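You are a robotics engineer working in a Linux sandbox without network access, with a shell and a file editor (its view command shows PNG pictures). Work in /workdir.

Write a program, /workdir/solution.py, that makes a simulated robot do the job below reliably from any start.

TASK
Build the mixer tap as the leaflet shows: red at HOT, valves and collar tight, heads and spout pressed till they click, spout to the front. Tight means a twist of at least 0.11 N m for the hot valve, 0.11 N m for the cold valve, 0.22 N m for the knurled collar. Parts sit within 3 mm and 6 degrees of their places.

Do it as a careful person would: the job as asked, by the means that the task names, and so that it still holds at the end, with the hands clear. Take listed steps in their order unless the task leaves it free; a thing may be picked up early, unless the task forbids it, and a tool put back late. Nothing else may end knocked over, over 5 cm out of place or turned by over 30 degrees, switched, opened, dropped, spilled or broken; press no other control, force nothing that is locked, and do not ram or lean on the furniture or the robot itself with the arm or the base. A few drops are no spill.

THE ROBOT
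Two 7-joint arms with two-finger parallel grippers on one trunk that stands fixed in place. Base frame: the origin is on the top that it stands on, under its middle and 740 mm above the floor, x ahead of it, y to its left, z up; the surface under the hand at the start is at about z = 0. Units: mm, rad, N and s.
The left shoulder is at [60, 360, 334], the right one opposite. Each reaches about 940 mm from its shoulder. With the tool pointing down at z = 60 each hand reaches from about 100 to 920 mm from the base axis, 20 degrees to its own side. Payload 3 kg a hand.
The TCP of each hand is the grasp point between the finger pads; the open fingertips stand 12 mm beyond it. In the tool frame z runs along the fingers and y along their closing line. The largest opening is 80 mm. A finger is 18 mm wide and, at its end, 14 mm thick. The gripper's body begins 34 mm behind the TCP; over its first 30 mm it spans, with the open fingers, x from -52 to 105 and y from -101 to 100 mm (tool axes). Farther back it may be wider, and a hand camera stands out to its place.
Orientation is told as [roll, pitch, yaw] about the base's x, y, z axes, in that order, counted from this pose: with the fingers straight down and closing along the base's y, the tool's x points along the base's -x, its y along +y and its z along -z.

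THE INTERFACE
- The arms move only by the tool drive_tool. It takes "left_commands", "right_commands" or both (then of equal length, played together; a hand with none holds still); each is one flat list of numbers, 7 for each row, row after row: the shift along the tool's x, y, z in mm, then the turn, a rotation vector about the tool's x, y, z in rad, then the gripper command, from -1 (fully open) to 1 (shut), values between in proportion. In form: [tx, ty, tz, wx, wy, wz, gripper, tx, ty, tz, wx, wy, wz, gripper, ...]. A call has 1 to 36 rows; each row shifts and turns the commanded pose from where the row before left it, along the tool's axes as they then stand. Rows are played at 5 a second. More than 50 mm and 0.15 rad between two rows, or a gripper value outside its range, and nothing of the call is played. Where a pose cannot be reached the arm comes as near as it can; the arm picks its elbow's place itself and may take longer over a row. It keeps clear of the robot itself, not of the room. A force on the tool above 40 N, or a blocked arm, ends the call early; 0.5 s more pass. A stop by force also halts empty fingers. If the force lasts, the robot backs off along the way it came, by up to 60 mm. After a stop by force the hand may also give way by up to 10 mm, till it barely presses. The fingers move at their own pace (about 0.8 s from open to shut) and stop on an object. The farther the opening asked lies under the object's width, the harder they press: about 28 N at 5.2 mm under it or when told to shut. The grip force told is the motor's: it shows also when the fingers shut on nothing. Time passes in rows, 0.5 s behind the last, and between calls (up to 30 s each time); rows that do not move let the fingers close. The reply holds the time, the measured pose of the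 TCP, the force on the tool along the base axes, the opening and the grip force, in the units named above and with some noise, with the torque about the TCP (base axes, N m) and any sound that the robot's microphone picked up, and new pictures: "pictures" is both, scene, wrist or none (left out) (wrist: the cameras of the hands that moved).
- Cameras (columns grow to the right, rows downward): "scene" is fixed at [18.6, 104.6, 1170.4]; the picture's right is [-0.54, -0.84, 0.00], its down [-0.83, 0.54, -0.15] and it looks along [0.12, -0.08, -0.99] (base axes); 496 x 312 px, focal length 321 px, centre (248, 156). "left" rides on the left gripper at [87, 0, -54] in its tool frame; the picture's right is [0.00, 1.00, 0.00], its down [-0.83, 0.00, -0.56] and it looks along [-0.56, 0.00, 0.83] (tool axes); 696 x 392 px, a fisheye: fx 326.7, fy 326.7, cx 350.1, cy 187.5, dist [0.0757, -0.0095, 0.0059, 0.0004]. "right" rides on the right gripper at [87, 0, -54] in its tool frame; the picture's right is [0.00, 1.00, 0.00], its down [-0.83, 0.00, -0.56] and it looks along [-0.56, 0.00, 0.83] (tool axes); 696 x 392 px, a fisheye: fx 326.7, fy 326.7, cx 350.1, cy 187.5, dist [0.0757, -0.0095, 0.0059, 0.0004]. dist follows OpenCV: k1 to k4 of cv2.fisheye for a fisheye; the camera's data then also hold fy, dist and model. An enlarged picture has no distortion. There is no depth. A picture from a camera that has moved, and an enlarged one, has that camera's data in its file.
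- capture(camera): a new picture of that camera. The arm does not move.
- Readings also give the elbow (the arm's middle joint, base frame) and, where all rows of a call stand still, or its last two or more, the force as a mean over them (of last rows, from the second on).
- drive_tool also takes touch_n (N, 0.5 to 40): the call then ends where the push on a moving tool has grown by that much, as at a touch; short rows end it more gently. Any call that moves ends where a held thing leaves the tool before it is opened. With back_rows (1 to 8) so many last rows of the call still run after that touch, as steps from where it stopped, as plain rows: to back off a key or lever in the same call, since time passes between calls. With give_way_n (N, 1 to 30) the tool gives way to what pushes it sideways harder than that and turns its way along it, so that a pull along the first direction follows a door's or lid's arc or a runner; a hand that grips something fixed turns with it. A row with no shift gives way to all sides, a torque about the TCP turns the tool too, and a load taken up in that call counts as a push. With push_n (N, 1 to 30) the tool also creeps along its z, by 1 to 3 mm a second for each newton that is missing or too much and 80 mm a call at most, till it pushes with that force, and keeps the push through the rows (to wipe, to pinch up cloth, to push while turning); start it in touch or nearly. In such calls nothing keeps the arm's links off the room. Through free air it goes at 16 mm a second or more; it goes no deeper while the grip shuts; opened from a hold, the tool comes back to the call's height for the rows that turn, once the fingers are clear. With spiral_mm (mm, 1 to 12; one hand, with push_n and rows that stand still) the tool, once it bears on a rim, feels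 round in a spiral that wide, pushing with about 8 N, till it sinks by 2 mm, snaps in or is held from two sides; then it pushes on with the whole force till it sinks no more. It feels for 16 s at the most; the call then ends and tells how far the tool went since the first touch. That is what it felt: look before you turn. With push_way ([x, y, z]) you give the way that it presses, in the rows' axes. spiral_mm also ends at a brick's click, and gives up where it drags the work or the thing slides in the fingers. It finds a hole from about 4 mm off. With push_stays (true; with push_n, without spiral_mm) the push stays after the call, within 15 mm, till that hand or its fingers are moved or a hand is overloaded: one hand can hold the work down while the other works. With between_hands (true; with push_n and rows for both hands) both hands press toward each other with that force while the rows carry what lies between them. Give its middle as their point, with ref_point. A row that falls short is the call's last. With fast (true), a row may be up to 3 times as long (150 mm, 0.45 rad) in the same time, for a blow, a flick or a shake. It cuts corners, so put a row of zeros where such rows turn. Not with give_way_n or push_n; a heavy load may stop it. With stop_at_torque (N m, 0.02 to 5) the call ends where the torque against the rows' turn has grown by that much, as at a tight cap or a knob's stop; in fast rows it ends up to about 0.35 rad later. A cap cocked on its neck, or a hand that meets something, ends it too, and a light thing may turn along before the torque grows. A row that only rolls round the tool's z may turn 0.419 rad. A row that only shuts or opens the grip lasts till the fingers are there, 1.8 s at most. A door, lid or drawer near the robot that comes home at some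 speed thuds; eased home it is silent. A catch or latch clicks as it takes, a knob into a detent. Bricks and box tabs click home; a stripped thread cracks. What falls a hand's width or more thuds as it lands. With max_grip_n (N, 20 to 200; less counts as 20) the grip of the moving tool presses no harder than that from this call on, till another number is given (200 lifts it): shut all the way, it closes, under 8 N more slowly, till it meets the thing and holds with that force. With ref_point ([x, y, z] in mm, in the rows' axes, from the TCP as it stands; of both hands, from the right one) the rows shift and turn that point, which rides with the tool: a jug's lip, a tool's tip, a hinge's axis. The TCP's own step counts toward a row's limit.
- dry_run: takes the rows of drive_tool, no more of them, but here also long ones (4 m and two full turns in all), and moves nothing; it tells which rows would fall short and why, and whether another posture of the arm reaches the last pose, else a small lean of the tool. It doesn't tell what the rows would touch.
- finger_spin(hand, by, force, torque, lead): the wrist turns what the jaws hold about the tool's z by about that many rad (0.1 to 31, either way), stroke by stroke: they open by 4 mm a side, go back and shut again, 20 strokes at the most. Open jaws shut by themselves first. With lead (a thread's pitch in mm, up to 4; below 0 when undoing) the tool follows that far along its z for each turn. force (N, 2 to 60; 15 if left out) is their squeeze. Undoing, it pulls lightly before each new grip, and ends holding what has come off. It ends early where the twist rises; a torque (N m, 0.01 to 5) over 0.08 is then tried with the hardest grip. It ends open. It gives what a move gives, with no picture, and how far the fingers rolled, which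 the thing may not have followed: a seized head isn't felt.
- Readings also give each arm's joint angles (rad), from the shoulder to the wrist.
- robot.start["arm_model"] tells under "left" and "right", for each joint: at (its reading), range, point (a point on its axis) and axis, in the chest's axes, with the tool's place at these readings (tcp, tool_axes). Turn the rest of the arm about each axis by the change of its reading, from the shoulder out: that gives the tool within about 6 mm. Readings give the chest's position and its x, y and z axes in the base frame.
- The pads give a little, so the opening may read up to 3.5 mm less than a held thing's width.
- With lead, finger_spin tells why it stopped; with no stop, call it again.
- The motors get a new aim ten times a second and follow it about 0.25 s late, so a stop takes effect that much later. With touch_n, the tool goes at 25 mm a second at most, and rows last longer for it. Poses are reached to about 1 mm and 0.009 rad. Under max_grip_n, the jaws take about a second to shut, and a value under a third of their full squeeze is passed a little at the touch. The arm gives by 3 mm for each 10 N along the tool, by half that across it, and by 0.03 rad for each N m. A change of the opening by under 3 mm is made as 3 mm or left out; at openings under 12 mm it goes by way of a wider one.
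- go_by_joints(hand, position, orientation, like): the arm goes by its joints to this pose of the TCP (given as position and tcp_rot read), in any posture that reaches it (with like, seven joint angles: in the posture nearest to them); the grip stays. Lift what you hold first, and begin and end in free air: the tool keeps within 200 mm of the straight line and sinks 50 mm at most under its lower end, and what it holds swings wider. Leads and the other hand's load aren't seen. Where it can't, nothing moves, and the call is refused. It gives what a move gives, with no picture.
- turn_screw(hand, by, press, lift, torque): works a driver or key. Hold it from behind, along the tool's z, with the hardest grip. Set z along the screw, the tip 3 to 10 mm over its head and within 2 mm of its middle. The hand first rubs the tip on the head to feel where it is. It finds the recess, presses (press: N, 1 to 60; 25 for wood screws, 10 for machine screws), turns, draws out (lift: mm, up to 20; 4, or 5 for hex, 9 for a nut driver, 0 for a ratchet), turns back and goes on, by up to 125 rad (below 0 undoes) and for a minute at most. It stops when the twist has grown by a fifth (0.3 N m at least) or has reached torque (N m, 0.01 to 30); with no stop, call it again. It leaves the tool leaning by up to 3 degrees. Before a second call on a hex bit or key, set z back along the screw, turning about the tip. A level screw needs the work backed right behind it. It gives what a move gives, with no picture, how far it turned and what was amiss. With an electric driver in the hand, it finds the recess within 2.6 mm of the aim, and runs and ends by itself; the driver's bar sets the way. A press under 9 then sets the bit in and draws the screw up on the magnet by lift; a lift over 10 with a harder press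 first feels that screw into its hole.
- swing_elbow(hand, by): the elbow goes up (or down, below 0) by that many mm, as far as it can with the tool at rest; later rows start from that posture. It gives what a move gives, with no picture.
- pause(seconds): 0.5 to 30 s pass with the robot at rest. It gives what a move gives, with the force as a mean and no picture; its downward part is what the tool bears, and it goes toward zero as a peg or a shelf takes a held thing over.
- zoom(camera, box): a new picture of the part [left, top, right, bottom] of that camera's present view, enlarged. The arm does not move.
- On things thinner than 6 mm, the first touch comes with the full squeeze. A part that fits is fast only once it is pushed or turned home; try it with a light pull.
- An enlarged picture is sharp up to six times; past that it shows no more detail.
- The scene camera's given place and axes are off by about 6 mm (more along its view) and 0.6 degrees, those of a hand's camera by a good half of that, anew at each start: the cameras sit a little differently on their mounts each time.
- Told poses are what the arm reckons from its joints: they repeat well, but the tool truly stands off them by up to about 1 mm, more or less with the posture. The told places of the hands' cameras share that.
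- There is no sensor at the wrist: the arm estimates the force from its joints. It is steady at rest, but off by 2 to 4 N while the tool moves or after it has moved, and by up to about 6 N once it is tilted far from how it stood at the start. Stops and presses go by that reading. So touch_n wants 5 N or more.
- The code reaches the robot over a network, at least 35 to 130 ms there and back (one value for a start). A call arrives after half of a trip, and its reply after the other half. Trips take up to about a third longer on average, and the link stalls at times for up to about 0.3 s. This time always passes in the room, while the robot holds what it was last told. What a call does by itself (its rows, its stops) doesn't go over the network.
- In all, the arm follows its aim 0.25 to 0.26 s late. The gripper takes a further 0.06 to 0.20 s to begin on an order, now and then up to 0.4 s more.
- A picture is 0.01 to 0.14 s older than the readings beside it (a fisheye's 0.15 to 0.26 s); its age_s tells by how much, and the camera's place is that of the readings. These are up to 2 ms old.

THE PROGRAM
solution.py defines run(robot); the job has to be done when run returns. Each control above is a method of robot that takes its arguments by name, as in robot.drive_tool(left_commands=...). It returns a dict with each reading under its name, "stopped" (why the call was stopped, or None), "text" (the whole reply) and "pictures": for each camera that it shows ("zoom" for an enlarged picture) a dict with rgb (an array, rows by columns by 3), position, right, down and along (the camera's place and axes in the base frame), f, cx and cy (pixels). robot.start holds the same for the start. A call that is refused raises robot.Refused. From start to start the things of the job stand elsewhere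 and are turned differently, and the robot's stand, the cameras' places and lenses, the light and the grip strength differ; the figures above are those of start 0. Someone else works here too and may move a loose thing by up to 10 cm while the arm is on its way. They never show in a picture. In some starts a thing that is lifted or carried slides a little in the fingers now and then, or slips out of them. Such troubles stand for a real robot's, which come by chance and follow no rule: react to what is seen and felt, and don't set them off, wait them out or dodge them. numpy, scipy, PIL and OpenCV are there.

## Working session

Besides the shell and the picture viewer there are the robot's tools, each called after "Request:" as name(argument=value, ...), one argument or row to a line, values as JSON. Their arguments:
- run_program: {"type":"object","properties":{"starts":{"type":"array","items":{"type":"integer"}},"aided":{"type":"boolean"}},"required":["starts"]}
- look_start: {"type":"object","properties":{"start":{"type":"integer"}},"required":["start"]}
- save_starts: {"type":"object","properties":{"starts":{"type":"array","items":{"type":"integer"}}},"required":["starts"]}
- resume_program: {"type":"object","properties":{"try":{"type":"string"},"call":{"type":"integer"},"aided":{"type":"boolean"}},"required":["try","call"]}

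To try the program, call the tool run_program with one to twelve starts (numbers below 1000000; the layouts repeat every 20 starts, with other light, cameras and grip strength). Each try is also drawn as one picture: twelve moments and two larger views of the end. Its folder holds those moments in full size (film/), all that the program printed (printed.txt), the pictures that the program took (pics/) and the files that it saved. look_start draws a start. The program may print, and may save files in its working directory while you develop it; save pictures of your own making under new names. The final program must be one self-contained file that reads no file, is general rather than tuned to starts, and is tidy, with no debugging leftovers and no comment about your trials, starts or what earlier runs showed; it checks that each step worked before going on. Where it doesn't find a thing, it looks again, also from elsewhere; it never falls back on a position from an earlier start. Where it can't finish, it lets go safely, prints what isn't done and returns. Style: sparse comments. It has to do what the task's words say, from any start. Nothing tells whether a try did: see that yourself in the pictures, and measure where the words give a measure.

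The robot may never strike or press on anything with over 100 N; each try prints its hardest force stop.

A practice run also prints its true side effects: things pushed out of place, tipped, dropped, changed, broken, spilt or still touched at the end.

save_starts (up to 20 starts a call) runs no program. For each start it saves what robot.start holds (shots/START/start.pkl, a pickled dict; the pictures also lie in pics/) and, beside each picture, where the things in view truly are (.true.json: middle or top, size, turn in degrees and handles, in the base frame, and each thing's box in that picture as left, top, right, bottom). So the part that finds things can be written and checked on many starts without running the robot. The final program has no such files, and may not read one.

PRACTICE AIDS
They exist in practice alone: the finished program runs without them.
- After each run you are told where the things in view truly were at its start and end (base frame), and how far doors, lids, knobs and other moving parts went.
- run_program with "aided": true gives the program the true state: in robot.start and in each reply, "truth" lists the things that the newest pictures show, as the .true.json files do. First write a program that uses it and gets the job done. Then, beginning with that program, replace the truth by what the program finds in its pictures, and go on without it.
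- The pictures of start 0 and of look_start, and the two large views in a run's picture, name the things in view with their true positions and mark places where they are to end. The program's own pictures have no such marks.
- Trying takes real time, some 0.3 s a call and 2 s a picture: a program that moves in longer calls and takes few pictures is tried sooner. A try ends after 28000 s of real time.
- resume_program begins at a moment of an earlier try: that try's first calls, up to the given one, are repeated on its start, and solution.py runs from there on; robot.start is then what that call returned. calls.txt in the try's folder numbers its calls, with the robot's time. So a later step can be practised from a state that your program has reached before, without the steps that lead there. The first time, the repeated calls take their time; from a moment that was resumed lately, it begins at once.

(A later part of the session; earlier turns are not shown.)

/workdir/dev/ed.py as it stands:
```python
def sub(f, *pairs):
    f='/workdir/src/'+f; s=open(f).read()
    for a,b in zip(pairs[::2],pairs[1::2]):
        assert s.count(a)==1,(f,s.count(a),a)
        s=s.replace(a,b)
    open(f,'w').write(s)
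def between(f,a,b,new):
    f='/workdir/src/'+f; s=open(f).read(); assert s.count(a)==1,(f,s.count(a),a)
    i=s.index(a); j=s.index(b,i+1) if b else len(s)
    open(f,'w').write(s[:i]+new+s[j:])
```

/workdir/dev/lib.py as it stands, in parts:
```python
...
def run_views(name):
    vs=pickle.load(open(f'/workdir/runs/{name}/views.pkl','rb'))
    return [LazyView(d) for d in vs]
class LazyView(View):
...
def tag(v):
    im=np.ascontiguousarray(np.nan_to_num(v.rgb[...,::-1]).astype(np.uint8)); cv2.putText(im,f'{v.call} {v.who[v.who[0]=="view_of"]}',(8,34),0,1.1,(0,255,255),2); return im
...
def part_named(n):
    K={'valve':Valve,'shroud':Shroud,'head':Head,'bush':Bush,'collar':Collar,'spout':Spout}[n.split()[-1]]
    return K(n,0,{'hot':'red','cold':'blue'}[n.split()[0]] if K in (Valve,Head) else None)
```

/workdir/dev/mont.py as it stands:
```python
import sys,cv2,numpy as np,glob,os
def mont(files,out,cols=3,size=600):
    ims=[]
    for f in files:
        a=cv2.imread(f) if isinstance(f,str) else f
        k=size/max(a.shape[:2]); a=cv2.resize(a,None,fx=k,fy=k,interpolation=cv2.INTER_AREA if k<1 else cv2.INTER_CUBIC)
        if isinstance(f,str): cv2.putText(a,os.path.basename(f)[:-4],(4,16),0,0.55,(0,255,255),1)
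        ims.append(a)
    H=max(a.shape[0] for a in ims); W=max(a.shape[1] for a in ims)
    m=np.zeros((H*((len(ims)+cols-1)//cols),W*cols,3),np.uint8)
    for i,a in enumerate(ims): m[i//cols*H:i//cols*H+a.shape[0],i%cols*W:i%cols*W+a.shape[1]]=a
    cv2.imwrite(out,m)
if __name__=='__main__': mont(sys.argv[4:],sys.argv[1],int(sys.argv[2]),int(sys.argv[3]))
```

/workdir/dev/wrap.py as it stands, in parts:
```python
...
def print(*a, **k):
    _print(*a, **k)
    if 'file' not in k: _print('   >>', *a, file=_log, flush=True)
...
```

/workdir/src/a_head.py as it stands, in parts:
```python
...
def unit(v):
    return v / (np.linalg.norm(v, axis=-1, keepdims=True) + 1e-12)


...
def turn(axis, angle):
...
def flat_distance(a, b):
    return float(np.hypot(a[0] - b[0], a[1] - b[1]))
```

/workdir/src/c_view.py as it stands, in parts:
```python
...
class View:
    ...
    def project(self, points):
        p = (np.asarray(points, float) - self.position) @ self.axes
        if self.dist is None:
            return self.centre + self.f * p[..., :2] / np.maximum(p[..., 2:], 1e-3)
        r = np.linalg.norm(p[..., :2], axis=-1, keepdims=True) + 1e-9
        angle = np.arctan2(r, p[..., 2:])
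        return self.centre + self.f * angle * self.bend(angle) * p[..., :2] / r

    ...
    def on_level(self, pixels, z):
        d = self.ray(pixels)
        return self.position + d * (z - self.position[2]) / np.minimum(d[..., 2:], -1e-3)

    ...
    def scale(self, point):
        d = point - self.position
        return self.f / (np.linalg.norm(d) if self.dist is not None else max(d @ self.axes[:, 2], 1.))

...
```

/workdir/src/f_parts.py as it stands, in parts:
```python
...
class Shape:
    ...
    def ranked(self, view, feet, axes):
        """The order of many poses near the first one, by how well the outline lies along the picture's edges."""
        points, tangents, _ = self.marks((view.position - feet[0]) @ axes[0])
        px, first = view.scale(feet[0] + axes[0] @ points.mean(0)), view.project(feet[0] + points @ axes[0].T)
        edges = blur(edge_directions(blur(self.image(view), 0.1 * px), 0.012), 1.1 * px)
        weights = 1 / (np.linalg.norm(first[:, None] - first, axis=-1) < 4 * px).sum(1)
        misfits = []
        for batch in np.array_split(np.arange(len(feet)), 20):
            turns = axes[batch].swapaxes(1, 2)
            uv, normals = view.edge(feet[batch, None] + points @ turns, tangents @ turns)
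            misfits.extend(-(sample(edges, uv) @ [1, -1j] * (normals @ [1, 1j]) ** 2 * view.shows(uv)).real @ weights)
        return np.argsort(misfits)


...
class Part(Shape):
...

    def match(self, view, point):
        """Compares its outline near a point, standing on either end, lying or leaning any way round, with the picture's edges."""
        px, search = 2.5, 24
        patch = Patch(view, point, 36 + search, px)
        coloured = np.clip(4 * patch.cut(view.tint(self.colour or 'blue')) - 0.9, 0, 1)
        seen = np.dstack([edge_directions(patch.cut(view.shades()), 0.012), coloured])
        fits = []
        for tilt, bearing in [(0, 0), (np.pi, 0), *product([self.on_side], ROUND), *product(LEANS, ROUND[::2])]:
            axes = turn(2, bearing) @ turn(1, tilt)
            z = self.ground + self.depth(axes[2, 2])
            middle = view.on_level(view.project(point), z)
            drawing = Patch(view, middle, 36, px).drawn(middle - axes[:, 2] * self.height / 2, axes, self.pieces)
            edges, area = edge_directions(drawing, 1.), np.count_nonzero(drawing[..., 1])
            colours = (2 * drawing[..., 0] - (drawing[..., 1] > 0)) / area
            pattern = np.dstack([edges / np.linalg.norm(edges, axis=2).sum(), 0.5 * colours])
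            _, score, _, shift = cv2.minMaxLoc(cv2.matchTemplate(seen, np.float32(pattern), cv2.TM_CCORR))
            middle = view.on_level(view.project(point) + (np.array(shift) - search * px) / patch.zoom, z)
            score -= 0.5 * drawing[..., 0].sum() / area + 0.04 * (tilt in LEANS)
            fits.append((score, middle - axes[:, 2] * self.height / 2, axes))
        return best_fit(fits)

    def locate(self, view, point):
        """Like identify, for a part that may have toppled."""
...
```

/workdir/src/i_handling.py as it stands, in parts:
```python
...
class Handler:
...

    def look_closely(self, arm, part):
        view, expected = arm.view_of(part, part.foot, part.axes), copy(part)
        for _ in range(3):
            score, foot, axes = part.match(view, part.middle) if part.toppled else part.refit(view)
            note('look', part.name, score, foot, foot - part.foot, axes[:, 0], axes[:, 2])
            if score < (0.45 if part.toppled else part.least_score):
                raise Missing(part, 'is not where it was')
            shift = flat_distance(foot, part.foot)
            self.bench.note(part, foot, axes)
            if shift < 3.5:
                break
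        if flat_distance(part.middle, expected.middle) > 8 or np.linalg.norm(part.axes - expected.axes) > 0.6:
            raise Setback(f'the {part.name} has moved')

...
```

```bash
cd /workdir && awk '/DONE bush/{f=1} f' runs/049_start60/log.txt | awk '/^[0-9]/{n=$1} /#/{print n, $0}' | cut -c1-170 | head -70
```

```text
    # DONE bush [275.01  99.99  90.6 ] ([275.0, 100.0, 103.0], 50.0, 0, [90.0, 115.0])
625    # ===== collar None
625    # move_out collar -2.71
634    # look collar 0.67 [193.31   5.49   0.  ] [-0.64  0.49  0.  ] [1. 0. 0.] [0. 0. 1.]
643    # hold 0.72 [-4.26 -1.51  5.04] [ 4.21 -7.05  0.38] TRUE off [-6.1  0.4  1.7] tilt 42 vs 8
643    # updated TRUE off [-2.9  1.3 -4.1] tilt 42 vs 14
658    # ===== collar -0.43
668    # look collar 0.0 [ 399.01 -325.6     0.  ] [-4.54 -7.63  0.  ] [1. 0. 0.] [0. 0. 1.]
668    # SETBACK the collar is not where it was
694    # seen [ 266. -194.   15.] 0.56 [ 257.25 -180.69   21.5 ] [0.13 0.99 0.  ] []
712    # ===== collar None
712    # move_out collar -3.27
718    # look collar 0.45 [245.65 -76.3   29.15] [-11.61 104.4    7.65] [ 0.    0.76 -0.65] [-0.   -0.65 -0.76]
718    # SETBACK the collar is not where it was
726    # seen [ 262. -192.   15.] 0.56 [ 282.15 -180.9    21.5 ] [0.13 0.99 0.  ] []
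730    # seen [300.75 -60.15  73.  ] 0.61 [316.04 -45.05  79.5 ] [-0. -1.  0.] []
734    # seen [ 394. -332.   15.] 0.5 [ 391.87 -330.11    0.  ] [0. 0. 1.] []
755    # seen [ 351.38 -105.02   50.  ] 0.55 [ 364.96 -119.4    56.5 ] [-1.  0.  0.] []
765    # seen [240.51 179.53  73.  ] 0.62 [217.82 186.12  79.5 ] [ 0.99 -0.13  0.  ] []
769    # seen [ 51.09 276.83  15.  ] 0.54 [ 57.37 285.05  21.5 ] [-0.13 -0.99  0.  ] []
771    # seen [298.28 328.33  15.  ] 0.54 [321.77 302.96  18.86] [0.   0.88 0.48] []
773    # seen [331.24 328.33  15.  ] 0.54 [361.8  350.65  21.5 ] [-0.99 -0.13  0.  ] []
773    # ===== collar None
773    # move_out collar -1.79
782    # look collar 0.62 [239.28 188.65  76.86] [21.46  2.53 -2.64] [-0.48  0.   -0.88] [-0.88  0.    0.48]
782    # look collar 0.62 [239.26 188.25  76.86] [-0.01 -0.4   0.  ] [-0.48  0.   -0.88] [-0.88  0.    0.48]
782    # SETBACK the collar has moved
782    # ===== collar -1.72
782    # move_out collar -1.72
788    # look collar 0.55 [208.7  187.93  87.15] [-30.56  -0.32  10.29] [ 0.76 -0.   -0.65] [-0.65  0.   -0.76]
788    # look collar 0.54 [270.13 189.8   13.85] [ 61.43   1.88 -73.3 ] [ 0.76  0.   -0.64] [0.64 0.   0.76]
788    # look collar 0.55 [260.93 175.98  13.85] [ -9.2  -13.82   0.  ] [ 0.76  0.   -0.64] [0.64 0.   0.76]
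788    # SETBACK the collar has moved
788    # ===== collar None
788    # ===== collar None
788    # ===== collar None
788    # SETBACK the collar is out of reach
799    # seen [240.57 175.88  73.  ] 0.62 [217.47 185.68  79.5 ] [ 0.99 -0.13  0.  ] []
811    # seen [240.53 192.94  73.  ] 0.67 [217.4  193.65  79.5 ] [1. 0. 0.] []
823    # ===== collar None
823    # move_out collar -2.71
831    # look collar 0.59 [223.86 174.38  79.5 ] [  6.45 -19.27   0.  ] [ 0.  0. -1.] [0.99 0.13 0.  ]
831    # look collar 0.58 [223.86 174.38  79.5 ] [-0.  0.  0.] [ 0.  0. -1.] [0.99 0.13 0.  ]
831    # SETBACK the collar has moved
831    # ===== collar None
831    # move_out collar -2.46
837    # look collar 0.58 [207.05 181.43  87.15] [-16.81   7.05   7.65] [ 0.76 -0.   -0.65] [-0.65  0.   -0.76]
837    # look collar 0.54 [307.96 204.96  29.15] [100.92  23.53 -58.  ] [ 0.76 -0.   -0.65] [-0.65  0.   -0.76]
837    # look collar 0.65 [348.28 208.85  29.15] [40.31  3.89  0.  ] [ 0.76 -0.   -0.65] [-0.65  0.   -0.76]
837    # SETBACK the collar has moved
837    # ===== collar None
837    # move_out collar -5.23
844    # look collar 0.51 [362.98 197.15  29.15] [ 14.71 -11.7    0.  ] [-0.76  0.   -0.65] [ 0.65  0.   -0.76]
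844    # look collar 0.56 [363.7  193.62  29.15] [ 0.72 -3.53  0.  ] [-0.76  0.   -0.65] [ 0.65  0.   -0.76]
844    # look collar 0.56 [363.7  193.62  29.15] [-0.  0.  0.] [-0.76  0.   -0.65] [ 0.65  0.   -0.76]
844    # SETBACK the collar has moved
844    # ===== collar None
844    # move_out collar -0.44
849    # look collar 0.54 [351.79 191.15  29.15] [-11.91  -2.47   0.  ] [-0.76  0.   -0.65] [ 0.65  0.   -0.76]
849    # look collar 0.48 [351.17 192.75  29.15] [-0.62  1.6   0.  ] [-0.76  0.   -0.65] [ 0.65  0.   -0.76]
849    # SETBACK the collar has moved
849    # ===== collar -0.92
849    # move_out collar -0.92
854    # look collar 0.56 [364.83 189.06  29.15] [13.66 -3.68  0.  ] [-0.74 -0.2  -0.65] [ 0.62  0.17 -0.76]
854    # look collar 0.56 [363.85 189.53  29.15] [-0.98  0.47  0.  ] [-0.76  0.   -0.65] [ 0.65  0.   -0.76]
854    # SETBACK the collar has moved
854    # ===== collar None
854    # move_out collar -0.45
864    # look collar 0.55 [352.35 191.13  29.15] [-11.5    1.61   0.  ] [-0.76  0.   -0.65] [ 0.65  0.   -0.76]
864    # look collar 0.51 [352.34 192.73  29.15] [-0.01  1.6   0.  ] [-0.76  0.   -0.65] [ 0.65  0.   -0.76]
```

```bash
cd /workdir && cat dev/show.py; cat dev/lib.py | head -60; sed -n 235,345p src/f_parts.py
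```

```text
from lib import *
name,a,b=sys.argv[1],int(sys.argv[2]),int(sys.argv[3])
vs=[v for v in run_views(name) if a<=v.call<=b]
mont([tag(v) for v in vs],'/workdir/tmp/a.png',int(sys.argv[4]) if len(sys.argv)>4 else 5,int(sys.argv[5]) if len(sys.argv)>5 else 330)
import pickle,glob,json,os,sys
from mont import mont
for f in sorted(glob.glob('/workdir/src/[a-z]_*.py')): exec(compile(open(f).read(),f,'exec'))
np.set_printoptions(precision=2,suppress=True,linewidth=170)
def asview(d):
    v=View.__new__(View); v.__dict__.update(d); v.rgb=v.rgb.astype(np.float32); return v
def ortho(v,P0,ex,ey,hx,hy,res,grid=5,gamma=1):
    xs=np.arange(-hx,hx,res); ys=np.arange(hy,-hy,-res)
    P=np.array(P0)+xs[None,:,None]*np.array(ex)+ys[:,None,None]*np.array(ey)
    uv=v.project(P).astype(np.float32)
    im=(255*(cv2.remap(v.rgb,uv[...,0],uv[...,1],cv2.INTER_LINEAR)[...,::-1]/255)**gamma).astype(np.uint8)
    if grid:
        o=im.copy()
        for g in range(-int(hx//grid)*grid,int(hx),grid):
            u=int((g+hx)/res); cv2.line(o,(u,0),(u,im.shape[0]),(255,0,0),1); cv2.putText(im,str(g),(u+2,12),0,0.35,(0,0,255),1)
        for g in range(-int(hy//grid)*grid,int(hy),grid):
            w=int((hy-g)/res); cv2.line(o,(0,w),(im.shape[1],w),(255,0,0),1); cv2.putText(im,str(g),(2,w-2),0,0.35,(0,0,255),1)
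        im=cv2.addWeighted(im,0.75,o,0.25,0)
    return im
def survey_data(i):
    out,zooms,truth=pickle.load(open(f'/workdir/data/s{i}.pkl','rb'))
    return [asview(v) for v in out],[asview(v) for v in zooms],truth
def overlay(v,p,foot,axes,half=40,size=320):
    c=foot+axes[:,2]*p.height/2; k=size/2/half/v.scale(c)
    M=np.column_stack([k*np.eye(2),size/2-k*v.project(c)])
    im=cv2.warpAffine(v.rgb[...,::-1].astype(np.uint8),M,(size,size))
    rs=[(z,r) for z,r,_ in p.rings] or [(z,s[2]) for s in p.sections for z in s[:2]]
    for z,r in rs:
        uv=v.project(foot+(r*heading(ROUND)+z*UP)@axes.T)*k+M[:,2]
        for u in uv: cv2.circle(im,tuple(np.int32(u*16)),8,(0,255,0),-1,cv2.LINE_AA,4)
    return im
def run_views(name):
    vs=pickle.load(open(f'/workdir/runs/{name}/views.pkl','rb'))
    return [LazyView(d) for d in vs]
class LazyView(View):
    def __init__(s,d): s.jpg=d.pop('rgb'); s.__dict__.update(d)
    rgb=property(lambda s: cv2.imdecode(s.jpg,1)[...,::-1].astype(np.float32))
def tag(v):
    im=np.ascontiguousarray(np.nan_to_num(v.rgb[...,::-1]).astype(np.uint8)); cv2.putText(im,f'{v.call} {v.who[v.who[0]=="view_of"]}',(8,34),0,1.1,(0,255,255),2); return im
def marked(v,part,foot,axes,k=1,col=(0,255,0),im=None):
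    im=cv2.resize(np.nan_to_num(v.rgb[...,::-1]).astype(np.uint8),None,fx=k,fy=k) if im is None else im
    P=part.marks((v.position-foot)@axes)[0]
    for u in (v.project(foot+P@axes.T)+.5)*k-.5: cv2.circle(im,tuple(np.int32(u*16)),16,col,-1,cv2.LINE_AA,4)
    return im
def part_named(n):
    K={'valve':Valve,'shroud':Shroud,'head':Head,'bush':Bush,'collar':Collar,'spout':Spout}[n.split()[-1]]
    return K(n,0,{'hot':'red','cold':'blue'}[n.split()[0]] if K in (Valve,Head) else None)
    def shifted(self, x):
        swing = turn(2, x[2] * self.lies)
        return self.middle + at_height(x, 0) + swing @ (self.foot - self.middle), swing @ self.axes

    def refit(self, view):
        return self.trace(view, self.shifted, np.zeros(3), [3, 3, 0.1], 7)


class ColouredPart(Part):
    """A part that is found by comparing a drawing of its coloured sections with the picture."""
    least_score = 0.5

    def refit(self, view):
        return self.fit(view, self.shifted, [np.zeros(3)], [3, 3, 0.1])

    def shown(self, axes):
        return self.sections

    def fit(self, view, pose, guesses, spread):
        foot, axes = pose(np.mean(guesses, 0))
        patch = Patch(view, foot + axes[:, 2] * self.height / 2, 40, 3)
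        pieces = [(paint, (low, radius), (high, radius)) for low, high, radius, paint in self.shown(axes)]
        tints = patch.cut(np.dstack([view.tint(self.colour), view.tint('brass')]))
        pale = np.clip(np.percentile(tints[..., 0], 98.5) - 0.35, 0.12, 0.42)
        seen = np.clip(4 * (tints - np.float32([pale, 0.62])) + 0.5, 0, 1)
        weights = np.float32([1, 0.3 * any(s[3] == BRASS for s in self.sections)])

        def misses(x, sigma):
            difference = (patch.drawn(*pose(x), pieces) - seen) * weights
            return blur(cv2.resize(difference, (80, 80), interpolation=cv2.INTER_AREA), sigma).ravel()

        def refined(guess):
            x = np.array(guess, float)
            for sigma in (3.5, 3.5, 2, 2, 1, 1, 0.6, 0.6, 0.6):
                steps = np.diag(spread) * 0.1 * max(sigma, 1)
                slopes = np.stack([misses(x + d, sigma) - misses(x - d, sigma) for d in steps], 1) / (0.2 * max(sigma, 1))
                x -= spread * np.linalg.solve(slopes.T @ slopes + np.eye(len(x)), slopes.T @ misses(x, sigma) + (x - guess) / spread)
            return x

        starts = sorted(guesses, key=lambda x: np.linalg.norm(misses(x, 2)))[:3]
        best = min(map(refined, starts), key=lambda x: np.linalg.norm(misses(x, 0.6)))
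        pair = patch.drawn(*pose(best), pieces)[..., 0], seen[..., 0]
        return float(np.minimum(*pair).sum() / (np.maximum(*pair).sum() + 1)), *pose(best)


class Valve(ColouredPart):
    sections = ((0, 10.8, 8.8, COLOURED), (10.8, 18.5, 8.8, BRASS), (18.5, 29.8, 11.5, BRASS), (29.8, 35.5, 9.2, COLOURED),
                (35.5, 58, 4, BRASS))
    width, grip_height, leeway = 24, 32, 4
    entry, rest, home, twist = 102, 90, 84, 0.4
    target = Shape((100.6, 9.8, DARK, ROUND))

    def marks(self, eye):
        rings = [(0.2, 8.8, LIGHT, NEAR if eye[2] > 0 else FAR), (10.8, 8.9, LIGHT, NEAR)]
        rings += [(z, radius, LIGHT, FAR if eye[2] > z else NEAR) for z, radius in ((35.6, 9.2), (57.2, 3.9))]
        rings += [(29.8, 9.2, LIGHT, NEAR)] if eye[2] > 30 else []
        return round_marks(eye, rings, [(1, 8, 8.9), (30, 34, 9.2), (44, 57, 4)])

    def image(self, view):
        return np.dstack([view.tint(self.colour), view.tint('brass')])

    def shown(self, axes):
        return self.sections[2:] if axes[2, 2] > 0.8 else self.sections

    def grips(self):
        if self.stands:
            return super().grips()
        return [grips_at(self.foot + 26.5 * self.axes[:, 2], self.bearing, tilt, 38, 0.75 - tilt, ground=self.ground) for tilt in (0.75, 0.6)]

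    def side_holds(self):
        return [(0, 24, 0, 33), (0.2, 5, 0, 26), (0.3, 16, 0, 33), (0.3, 32, 0, 33), (0.5, 29, np.pi / 2, 67), (1.2, 49, 0, 18)]

    def lying(self, x):
        return at_height(x, self.ground + 11.3) - 20 * heading(x[2]), turn(2, x[2]) @ turn(1, np.pi / 2)

    def rests(self, view, pixel):
        spot, floor = view.on_level(pixel, self.ground + 14), 4 if self.ground <= RACK_TOP else self.home
        return [(upright(floor), [view.on_level(pixel, floor + 36)[:2]], [3, 3]),
                (self.lying, [at_height(spot + along * heading(a), a) for a in ROUND[::2] for along in (-14, 0, 14)], [3, 3, 0.2])]


class Head(ColouredPart):
    sections = ((0, 21.5, 20.6, PLAIN), (21.5, 26.3, 20.6, COLOURED), (26.3, 29.5, 15, COLOURED), (29.5, 32, 7, COLOURED))
    pieces = ((BODY, (0, 17), (6, 20.8), (21.5, 20.8)), (CAP, (21.5, 20.6), (26.5, 20.6), (30.5, 15), (32, 7)),
              (FACE, (0, 17)), (BODY, (0, 5.3)))
    on_side = np.pi / 2
    rings = ((21.6, 21, LIGHT, NEAR), (26.8, 20.6, FAINT, NEAR), (0, 17.5, FAINT, NEAR), (27.2, 20, LIGHT, FAR))
    width, grip_height = 42, 19
    entry, rest, home, clicks = 142, 126.3, 126.3, True


class Shroud(Part):
    sections = ((0, 5, 22.3, PLAIN), (5, 43, 20, PLAIN))
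    pieces = ((BODY, (0, 22.3), (3, 22.3), (6.5, 19.4)), (BODY, (6.5, 19.4), (33, 19), (40, 16), (43, 11)),
              (FACE, (0, 22.3)), (BODY, (0, 15.5)), (FACE, (43, 6.8)))
    on_side = np.pi / 2
    rings = ((43.4, 6.82, DARK, ROUND), (0.5, 22.3, FAINT, NEAR))
    least_contrast = 0.6
    width, grip_height = 40, 38
    entry, rest, home = 142, 82, 82


class Bush(Part):
    sections = ((0, 22, 12.7, PLAIN), (22, 25, 15.65, PLAIN))
    pieces = ((BODY, (0, 12.7), (22, 12.7)), (FACE, (22, 15.65), (25, 15.65)), (FACE, (0, 11.05)), (BODY, (25, 11.05)))
    on_side = 1.45
    rings = ((25, 11.05, DARK, ROUND), (25, 15.65, LIGHT, ROUND), (0.6, 12.7, FAINT, NEAR))
    width, grip_height, leeway = 31, 29, 3
    entry, rest, home = 112, 97, 90
    target = Shape((112, 14, DARK, ROUND), (112, 15, LIGHT, FAR))
```

```bash
cd /workdir && awk '/^[0-9]/{n=$1} /#/ && n>=570 && n<=690 {print n, $0}' runs/049_start69/log.txt | cut -c1-170 | head -40
```

```text
575    # look cold shroud 0.97 [419.21 508.8    0.  ] [0.37 1.19 0.  ] [1. 0. 0.] [0. 0. 1.]
583    # hold 0.96 [ 0.31 -0.1   0.1 ] [ 0.25 -0.27  0.05] TRUE off [0.2 0.2 0.5] tilt 0 vs 0
584    # SETBACK the cold shroud slipped out of the fingers
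598    # seen [586. 464.  15.] 0.63 [611.68 479.38  22.3 ] [-0.92 -0.38  0.  ] [0.42, 0.42, 0.5, 0.64]
614    # ===== cold shroud None
614    # move_out cold shroud -4.64
619    # look cold shroud 0.63 [611.26 496.99  22.3 ] [-0.43 17.61 -0.  ] [-0. -0. -1.] [-0.92 -0.38  0.  ]
619    # look cold shroud 0.43 [585.02 499.34  19.56] [-26.23   2.35  -2.74] [ 0.24 -0.42 -0.88] [ 0.44 -0.76  0.48]
619    # SETBACK the cold shroud is not where it was
626    # seen [588. 464.  15.] 0.64 [611.33 479.33  22.3 ] [-0.92 -0.38  0.  ] [0.4, 0.4, 0.53, 0.65]
648    # ===== cold shroud None
648    # move_out cold shroud -5.66
653    # look cold shroud 0.62 [611.18 497.11  22.3 ] [-0.15 17.79 -0.  ] [-0. -0. -1.] [-0.92 -0.38  0.  ]
653    # look cold shroud 0.43 [585.   499.49  19.56] [-26.18   2.38  -2.74] [ 0.24 -0.42 -0.88] [ 0.44 -0.76  0.48]
653    # SETBACK the cold shroud is not where it was
660    # seen [586. 466.  15.] 0.64 [611.32 479.75  22.3 ] [-0.92 -0.38  0.  ] [0.41, 0.41, 0.53, 0.66]
680    # ===== cold shroud None
680    # move_out cold shroud -6.58
685    # look cold shroud 0.63 [611.34 497.07  22.3 ] [ 0.02 17.32 -0.  ] [-0. -0. -1.] [-0.92 -0.38  0.  ]
685    # look cold shroud 0.43 [585.17 499.35  19.56] [-26.18   2.28  -2.74] [ 0.24 -0.42 -0.88] [ 0.44 -0.76  0.48]
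685    # SETBACK the cold shroud is not where it was
```

```bash
cd /workdir/dev && sed -n 345,372p ../src/f_parts.py && python - <<'E'
from lib import *
a=[v for v in run_views('049_start60') if v.call in (643,668,734,694,730,765)]
b=[v for v in run_views('049_start69') if v.call in (596,598,619)]
mont([tag(v) for v in a+b],'/workdir/tmp/a.png',3,420)
print([ (x['name'],x['centre'],x['tilt'],x['yaw']) for x in (b[-1].truth['things'] if isinstance(b[-1].truth,dict) else b[-1].truth) if 'shroud' in x['name']])
print([ (x['name'],x['centre'],x['tilt'],x['yaw']) for x in (a[1].truth['things'] if isinstance(a[1].truth,dict) else a[1].truth) if 'collar' in x['name']])
E
```

```text
class Collar(Part):
    sections = ((0, 20, 21.5, PLAIN),)
    pieces = ((BODY, (0, 21.3), (18, 21.3), (20, 19.1)), (FACE, (0, 21.3)), (BODY, (0, 17)), (FACE, (20, 19.1)), (BODY, (20, 12)))
    on_side = np.pi / 2
    rings = ((20.3, 12., DARK, ROUND), (20.3, 19.1, LIGHT, ROUND))
    close_rings = ((19, 11.1, DARK, ROUND), (20.1, 12.3, FAINT, ROUND), (20.3, 19.1, LIGHT, ROUND))
    width, grip_height = 43, 19
    entry, rest, home, twist = 115, 105.3, 99.1, 0.5
    target = Shape((115, 11.05, DARK, ROUND), (115, 15.65, LIGHT, ROUND))

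    def marks(self, eye):
        return round_marks(eye, self.close_rings if np.linalg.norm(eye) < 250 else self.rings)


class Spout(Part):
    """Its own x axis points to the outlet."""
    sections = ((0, 39, 10, PLAIN), (39, 48, 14, PLAIN), (48, 154, 11, PLAIN))
    rings = ((45.4, 13.8, LIGHT, ROUND), (48.3, 10.9, DARK, ROUND))
    width, grip_height, lift = 22, 146, 60
    play, guesses = np.array([2, 0.5, 2, 0.08, 0.08, 0.15]), 20000
    entry, rest, home, clicks = 119, 81, 81, True

    @staticmethod
    def bend(angles):
        return np.stack([60 - 60 * np.cos(angles), 0 * angles, 154 + 60 * np.sin(angles)], -1)

[('valve shroud', [596.0, 471.0, 20.0], 90, 110.0), ('valve shroud', [275.0, 291.0, 104.0], 0, -39.0)]
[('knurled collar', [392.0, -329.0, 10.0], 0, -38.0)]
```

View /workdir/tmp/a.png

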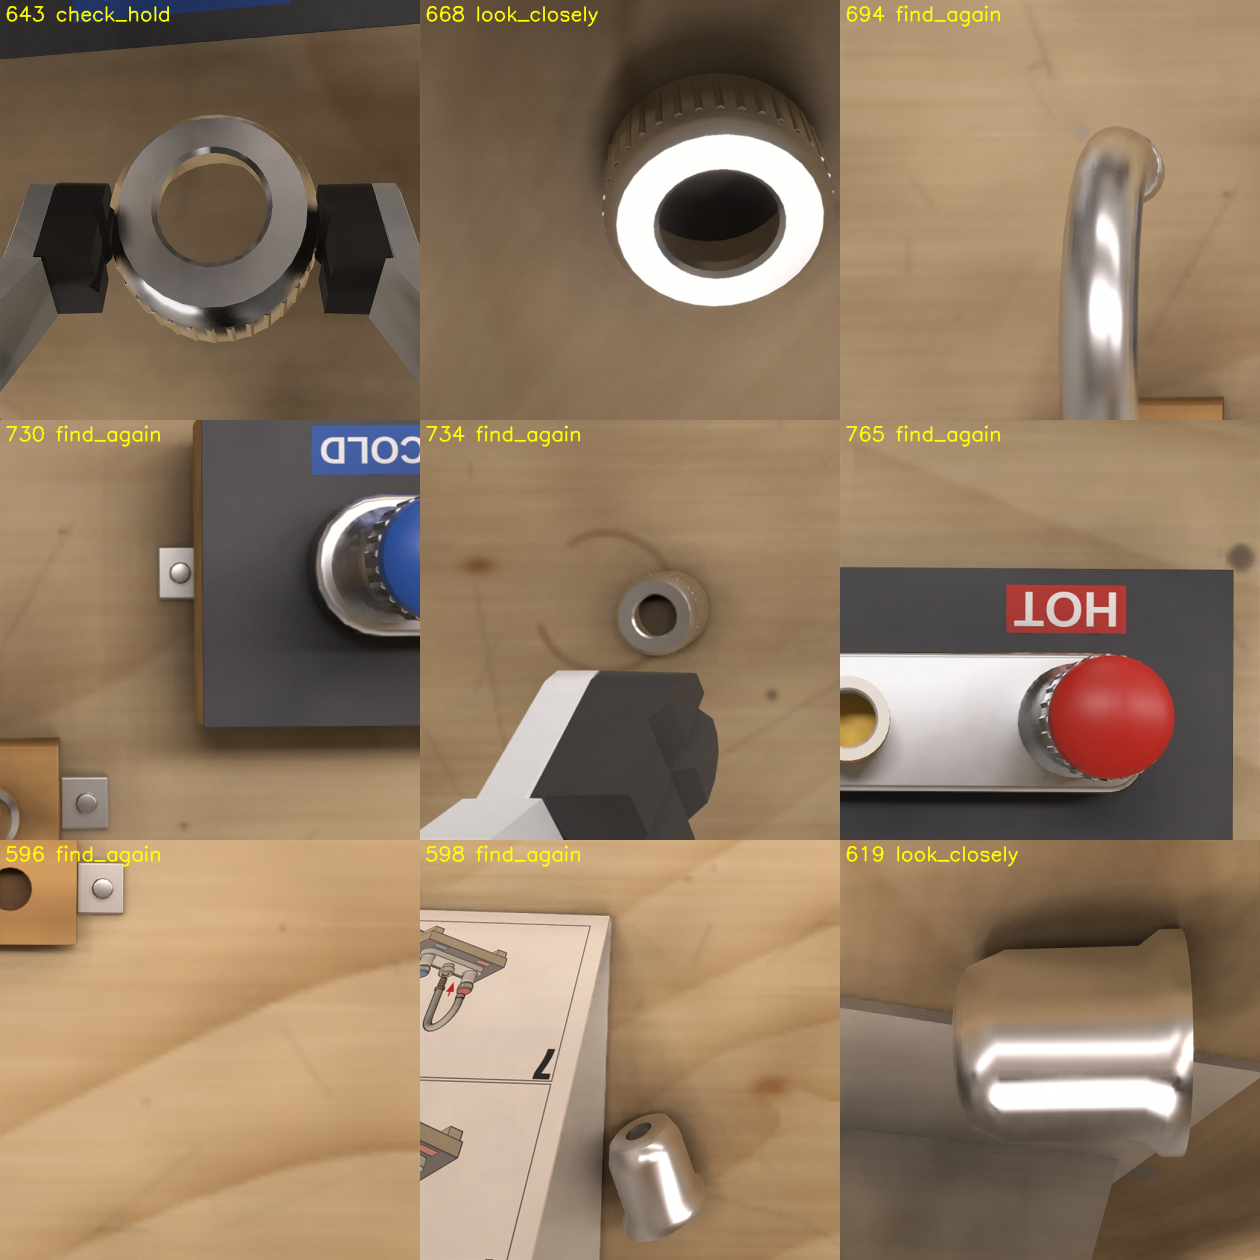

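```bash
cd /workdir/dev && grep -n "class Patch" -A42 ../src/c_view.py; grep -n "def edge_directions" -A10 ../src/c_view.py; python - <<'E'
from lib import *
b=[v for v in run_views('049_start69') if v.call in (619,)][0]
p=part_named('cold shroud'); p.foot=np.array([611.68,479.38,22.3]); p.axes=turn(2,np.arctan2(-0.38,-0.92))@turn(1,np.pi/2)
print(b.position,b.size,b.scale(p.middle), b.project(p.middle), b.project([596,471,20]))
s,f,a=p.match(b,p.middle); print(s,f,a[:,2],b.project(f+a[:,2]*21.5))
c=part_named('collar')
for v in run_views('049_start60'):
    if 660<v.call<825 and 'find_again' in v.who and v.size[0]<600 or v.call==668:
        u=v.project([392,-329,15])
        if (u>20).all() and (u<v.size-20).all():
            m=c.match(v,np.array([396.,-325,15])); l=c.locate(v,np.array([396.,-325,15])); print(v.call,round(m[0],2),m[1],m[2][2,2],round(l[0],2),l[1])
E
```

```text
75:class Patch:
76-    """A square cut from a view around a point, `half` mm to each side, with `px` pixels to the mm."""
77-
78-    def __init__(self, view, point, half, px):
79-        self.view, self.zoom, self.shape = view, px / view.scale(point), (int(2 * half * px),) * 2
80-        self.offset = half * px - self.zoom * view.project(point)
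81-
82-    def cut(self, image):
83-        frame = np.column_stack([self.zoom * np.eye(2), self.offset])
84-        return cv2.warpAffine(blur(image, 0.45 / self.zoom), frame, self.shape, borderMode=cv2.BORDER_REPLICATE)
85-
86-    def drawn(self, foot, axes, pieces):
87-        """A drawing of a turned thing from its pieces (paint, *rings), the nearer ones covering the others."""
88-        canvas = np.zeros(self.shape + (2,), np.float32)
89-        level = (self.view.position - foot) @ axes[:, 2]
90-        for paint, *rings in sorted(pieces, key=lambda piece: min(level - piece[1][0], piece[-1][0] - level)):
91-            rims = np.vstack([radius * heading(ROUND) + z * UP for z, radius in rings])
92-            corners = np.clip(self.view.project(foot + rims @ axes.T) * self.zoom + self.offset, -2000, 2000)
93-            cv2.fillConvexPoly(canvas, cv2.convexHull(np.int32(corners * 16)), paint, shift=4)
94-        return canvas
95-
96-
97-def sample(image, uv):
98-    rows = np.float32(uv).reshape(-1, uv.shape[-2], 2)
99-    return cv2.remap(image, rows, None, cv2.INTER_LINEAR, borderMode=cv2.BORDER_REPLICATE).reshape(uv.shape[:-1] + (-1,))
100-
101-
102-def blur(image, sigma):
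103-    return cv2.GaussianBlur(image, (0, 0), sigma)
104-
105-
106-def edge_directions(image, faint):
107-    """Each pixel's edge direction as a doubled angle, fading out below the slope `faint`."""
108-    image = blur(image, 1.2)
109-    slope = np.atleast_3d(cv2.Sobel(image, -1, 1, 0) + 1j * cv2.Sobel(image, -1, 0, 1)) / 8
110-    doubled = (slope ** 2).sum(-1) / ((abs(slope) ** 2).sum(-1) + faint ** 2)
111-    return np.float32(np.dstack([doubled.real, doubled.imag]))
112-
113-
114-def rise(image, uv, step, either_way):
115-    """How much an image brightens across points or, where either way counts, how much it changes."""
116-    change = sample(image, uv + step) - sample(image, uv - step)
117-    return np.where(either_way, np.linalg.norm(change, axis=-1), change[..., 0])
106:def edge_directions(image, faint):
107-    """Each pixel's edge direction as a doubled angle, fading out below the slope `faint`."""
108-    image = blur(image, 1.2)
109-    slope = np.atleast_3d(cv2.Sobel(image, -1, 1, 0) + 1j * cv2.Sobel(image, -1, 0, 1)) / 8
110-    doubled = (slope ** 2).sum(-1) / ((abs(slope) ** 2).sum(-1) + faint ** 2)
111-    return np.float32(np.dstack([doubled.real, doubled.imag]))
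112-
113-
114-def rise(image, uv, step, either_way):
115-    """How much an image brightens across points or, where either way counts, how much it changes."""
116-    change = sample(image, uv + step) - sample(image, uv - step)
[557.95 596.52  85.75] [696 696] 8.299860668987593 [353.87 359.78] [386.76 347.82]
0.6283339262008667 [611.46 496.32  22.3 ] [-0.92 -0.38  0.  ] [393.71 293.39]
668 0.81 [ 392.1  -330.72    0.  ] 1.0 0.59 [ 391.63 -329.53    0.  ]
```

```bash
cd /workdir/dev && python - <<'E'
from ed import *
sub('f_parts.py', '''    def match(self, view, point):
        """Compares its outline near a point, standing on either end, lying or leaning any way round, with the picture's edges."""
''', '''    def match(self, view, point, pull=0.):
        """Compares its outline, standing on either end, lying or leaning any way round, with the picture's edges.

        Each mm between it and the point costs `pull`.
        """
''', """        fits = []
        for tilt, bearing in""", """        shifts = (np.dstack(np.indices((int(2 * search * px) + 1,) * 2)[::-1]) - search * px) / patch.zoom + view.project(point)
        costs = pull * np.linalg.norm(view.on_level(shifts, point[2]) - point, axis=-1)
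        fits = []
        for tilt, bearing in""", """            _, score, _, shift = cv2.minMaxLoc(cv2.matchTemplate(seen, np.float32(pattern), cv2.TM_CCORR))
            middle = view.on_level(view.project(point) + (np.array(shift) - search * px) / patch.zoom, z)
""", """            _, score, _, shift = cv2.minMaxLoc(cv2.matchTemplate(seen, np.float32(pattern), cv2.TM_CCORR) - costs)
            middle = view.on_level(shifts[shift[::-1]], z)
""")
E
cat > t_pull.py <<'E'
from lib import *
import time
if not os.path.exists('/workdir/data/looks.pkl'):
    D=[]
    for r in sorted(glob.glob('/workdir/runs/0[2-4]*/views.pkl')):
        name=r.split('/')[-2]
        try: vs=pickle.load(open(r,'rb'))
        except Exception: continue
        for d in vs:
            if 'look_closely' not in d.get('who',[]) or not d.get('truth'): continue
            v=LazyView(dict(d)); T=v.truth['things'] if isinstance(v.truth,dict) else v.truth
            for x in T:
                k=x['name'].split()[-1]
                if k in('head','shroud','bush','collar') and x['tilt']>30:
                    c=np.array(x['centre']); q=v.on_level(v.size/2,c[2])
                    if np.linalg.norm(q-c)<22: D.append((name,d,x))
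    pickle.dump(D,open('/workdir/data/looks.pkl','wb'))
D=pickle.load(open('/workdir/data/looks.pkl','rb'))
seen=set()
for name,d,x in D:
    key=(name.split('_')[1],tuple(x['centre']))
    if key in seen: continue
    seen.add(key)
    v=LazyView(dict(d)); p=part_named(x['name'].replace('tap ','')); c=np.array(x['centre']); p.ground=0. if c[2]<40 else 58. if c[2]<90 else 81.
    q=v.on_level(v.size/2,c[2]); out=[]
    for pull in (0,0.004,0.008):
        s,f,a=p.match(v,q,pull); out.append(f"{s:.2f} e{flat_distance(f+a[:,2]*p.height/2,c):4.1f} t{np.degrees(np.arccos(a[2,2])):3.0f}")
    print(name,v.call,x['name'].split()[-1],f"t{x['tilt']} prior {np.linalg.norm(q-c):.0f} elev {np.degrees(np.arcsin(unit(v.position-c)[2])):.0f} |",' | '.join(out))
E
time python t_pull.py
```

```text
Traceback (most recent call last):
  File "/workdir/dev/t_pull.py", line 20, in <module>
    for name,d,x in D:
        ^^^^^^^^
ValueError: too many values to unpack (expected 3)

real	0m0.558s
user	0m0.576s
sys	0m0.086s
```

```bash
cd /workdir/dev && sed -i 's/looks.pkl/toppled_looks.pkl/g' t_pull.py && time python t_pull.py 2>&1 | sed 's/_start/_/' | cut -c1-130
```

```text
033_12 488 shroud t90 prior 3 elev 41 | 0.58 e 1.1 t 90 | 0.56 e 1.1 t 90 | 0.55 e 1.1 t 90
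033_12 518 shroud t180 prior 5 elev 85 | 0.94 e 1.2 t180 | 0.91 e 1.2 t180 | 0.89 e 1.2 t180
033_12 549 shroud t90 prior 4 elev 82 | 0.76 e 0.3 t 90 | 0.74 e 0.3 t 90 | 0.73 e 0.3 t 90
033_19 535 shroud t90 prior 4 elev 29 | 0.81 e 7.7 t 90 | 0.80 e 7.7 t 90 | 0.80 e 7.7 t 90
033_2 510 shroud t90 prior 2 elev 27 | 0.70 e 4.8 t 90 | 0.69 e 4.8 t 90 | 0.68 e 4.8 t 90
033_2 584 shroud t90 prior 1 elev 84 | 0.72 e 1.4 t 90 | 0.72 e 1.4 t 90 | 0.71 e 1.4 t 90
033_2 671 head t180 prior 2 elev 86 | 0.74 e 0.8 t180 | 0.73 e 0.8 t180 | 0.73 e 0.8 t180
033_2 693 head t89 prior 10 elev 81 | 0.83 e 0.8 t 90 | 0.79 e 0.8 t 90 | 0.75 e 0.8 t 90
033_2 785 head t90 prior 1 elev 84 | 0.79 e 0.9 t 90 | 0.79 e 0.9 t 90 | 0.78 e 0.9 t 90
033_3 501 shroud t90 prior 1 elev 85 | 0.74 e 0.5 t 90 | 0.74 e 0.5 t 90 | 0.74 e 0.5 t 90
033_3 565 shroud t90 prior 3 elev 27 | 0.71 e 6.8 t 90 | 0.70 e 6.8 t 90 | 0.70 e 6.8 t 90
036_0 656 head t180 prior 5 elev 32 | 0.73 e 1.0 t180 | 0.70 e 1.0 t180 | 0.68 e 1.0 t180
036_0 683 head t90 prior 15 elev 27 | 0.62 e 4.9 t 90 | 0.57 e 5.1 t 90 | 0.53 e 5.9 t 90
040_5 483 head t90 prior 3 elev 83 | 0.77 e 0.7 t 90 | 0.76 e 0.7 t 90 | 0.75 e 0.7 t 90
040_5 504 head t180 prior 2 elev 86 | 0.71 e 0.5 t180 | 0.70 e 0.5 t180 | 0.69 e 0.5 t180
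040_5 535 head t90 prior 9 elev 28 | 0.59 e 7.8 t 61 | 0.54 e 7.8 t 61 | 0.51 e 2.5 t 90
041_4 504 head t89 prior 10 elev 26 | 0.62 e 3.5 t 90 | 0.59 e 3.4 t 90 | 0.55 e 3.4 t 90
041_4 542 head t90 prior 1 elev 27 | 0.91 e 2.9 t 90 | 0.90 e 2.0 t 90 | 0.89 e 2.0 t 90
043_21 498 shroud t90 prior 2 elev 84 | 0.73 e 4.3 t 90 | 0.71 e 3.9 t 90 | 0.69 e 3.9 t 90
047_50 576 head t90 prior 1 elev 59 | 0.87 e 0.6 t 90 | 0.87 e 0.6 t 90 | 0.86 e 0.6 t 90
047_50 597 head t90 prior 3 elev 28 | 0.89 e 2.4 t 90 | 0.87 e 2.4 t 90 | 0.85 e 2.4 t 90
047_50 625 head t90 prior 0 elev 28 | 0.91 e 2.4 t 90 | 0.90 e 2.4 t 90 | 0.90 e 2.4 t 90
047_60 510 shroud t90 prior 3 elev 28 | 0.78 e 5.1 t 90 | 0.77 e 5.1 t 90 | 0.76 e 5.1 t 90
047_68 575 head t89 prior 0 elev 55 | 0.86 e 1.2 t 90 | 0.85 e 1.2 t 90 | 0.85 e 1.2 t 90
047_68 602 head t89 prior 2 elev 84 | 0.83 e 1.0 t 90 | 0.82 e 1.0 t 90 | 0.81 e 1.0 t 90
047_68 624 head t90 prior 1 elev 54 | 0.77 e 0.4 t 90 | 0.76 e 0.4 t 90 | 0.76 e 0.4 t 90
047_68 652 head t90 prior 2 elev 30 | 0.91 e 1.8 t 90 | 0.90 e 1.0 t 90 | 0.89 e 1.0 t 90
047_68 940 collar t180 prior 3 elev 33 | 0.88 e 0.1 t180 | 0.87 e 0.1 t180 | 0.86 e 0.1 t180
047_68 965 collar t90 prior 5 elev 29 | 0.67 e 1.4 t 90 | 0.64 e 1.4 t 90 | 0.62 e 1.4 t 90
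048_60 119 shroud t90 prior 10 elev 82 | 0.72 e 3.1 t 90 | 0.69 e 3.1 t 90 | 0.66 e 3.1 t 90
048_60 207 collar t90 prior 2 elev 47 | 0.74 e 1.2 t 90 | 0.73 e 1.2 t 90 | 0.72 e 1.2 t 90
048_60 388 collar t90 prior 2 elev 88 | 0.75 e 0.8 t 90 | 0.74 e 0.8 t 90 | 0.74 e 0.8 t 90
048_60 417 collar t180 prior 4 elev 85 | 0.93 e 0.2 t180 | 0.91 e 0.2 t180 | 0.90 e 0.2 t180
048_60 443 collar t90 prior 4 elev 29 | 0.61 e 0.9 t 90 | 0.59 e 0.9 t 90 | 0.57 e 0.9 t 90
048_60 467 collar t180 prior 3 elev 85 | 0.95 e 0.3 t180 | 0.94 e 0.3 t180 | 0.93 e 0.3 t180
049_62 515 shroud t90 prior 1 elev 84 | 0.73 e 4.6 t 90 | 0.72 e 0.4 t 90 | 0.71 e 0.4 t 90
049_67 375 shroud t90 prior 1 elev 74 | 0.82 e 1.3 t 90 | 0.82 e 1.3 t 90 | 0.81 e 1.3 t 90
049_67 403 shroud t180 prior 9 elev 81 | 0.94 e 1.9 t180 | 0.90 e 2.1 t180 | 0.86 e 2.1 t180
049_67 439 shroud t90 prior 5 elev 30 | 0.75 e 6.7 t 90 | 0.73 e 6.7 t 90 | 0.71 e 6.7 t 90
049_69 485 shroud t90 prior 3 elev 28 | 0.69 e 3.8 t 90 | 0.68 e 3.8 t 90 | 0.67 e 3.8 t 90
049_69 619 shroud t90 prior 5 elev 27 | 0.63 e 7.1 t 90 | 0.61 e 7.1 t 90 | 0.59 e 7.1 t 90
049_71 567 shroud t180 prior 4 elev 86 | 0.94 e 0.5 t180 | 0.92 e 0.5 t180 | 0.91 e 0.5 t180
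049_71 598 shroud t90 prior 1 elev 29 | 0.73 e 4.2 t 90 | 0.73 e 4.2 t 90 | 0.72 e 4.2 t 90
real	3m5.883s
user	3m2.681s
sys	0m2.199s
```

```bash
cd /workdir/dev && python - <<'E'
from lib import *
D=pickle.load(open('/workdir/data/toppled_looks.pkl','rb'))
print(sorted({(x['name'].split()[-1],x['tilt'],x['centre'][2]) for _,_,x in D}))
c=part_named('collar'); ims=[]
for v in run_views('049_start60'):
    if 660<v.call<825 and 'find_again' in v.who+['find_again']:
        u=v.project([392,-329,15])
        if (u>20).all() and (u<v.size-20).all():
            if v.size[0]==v.size[1]:
                m=c.match(v,np.array([396.,-325,15])); l=c.locate(v,np.array([396.,-325,15])); print(v.call,round(m[0],2),m[1],m[2][2,2],round(l[0],2),l[1]); ims.append(tag(v))
            else: print(v.call,'wide',v.position,u); ims.append(tag(v))
mont(ims[:9],'/workdir/tmp/a.png',3,420)
E
```

```text
[('collar', 90, 21.0), ('collar', 180, 10.0), ('head', 89, 21.0), ('head', 90, 21.0), ('head', 180, 16.0), ('shroud', 90, 20.0), ('shroud', 180, 22.0)]
668 0.81 [ 392.1  -330.72    0.  ] 1.0 0.59 [ 391.63 -329.53    0.  ]
674 wide [ 290.94 -327.74  529.92] [348.51 252.07]
676 0.73 [ 391.73 -329.36    0.  ] 1.0 0.27 [ 391.41 -329.1     0.  ]
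678 0.73 [ 391.73 -328.96    0.  ] 1.0 0.26 [ 391.32 -328.99    0.  ]
686 wide [ 291.74 -108.47  529.85] [214.91 250.74]
688 0.73 [ 391.35 -328.69    0.  ] 1.0 0.51 [ 391.83 -329.61    0.  ]
690 0.73 [ 391.35 -328.69    0.  ] 1.0 0.47 [ 391.89 -329.51    0.  ]
704 wide [ 290.74 -538.59  529.77] [475.6  247.64]
706 0.75 [ 391.73 -329.77    0.  ] 1.0 0.17 [ 392.28 -329.27    0.  ]
708 0.74 [ 390.92 -329.76    0.  ] 1.0 0.27 [ 391.55 -329.19    0.  ]
724 wide [ 290.94 -108.63  530.05] [215.48 249.79]
734 0.74 [ 391.35 -329.48    0.  ] 1.0 0.51 [ 391.88 -330.14    0.  ]
742 wide [ 291.33 -328.93  529.87] [347.47 252.17]
748 0.73 [ 391.35 -330.2     0.  ] 1.0 0.28 [ 391.79 -329.52    0.  ]
753 wide [288.53 110.7  530.67] [110.74 244.14]
797 wide [289.13 110.83 530.33] [111.97 244.95]
809 wide [288.73 330.59 530.27] [ 36.55 237.49]
```

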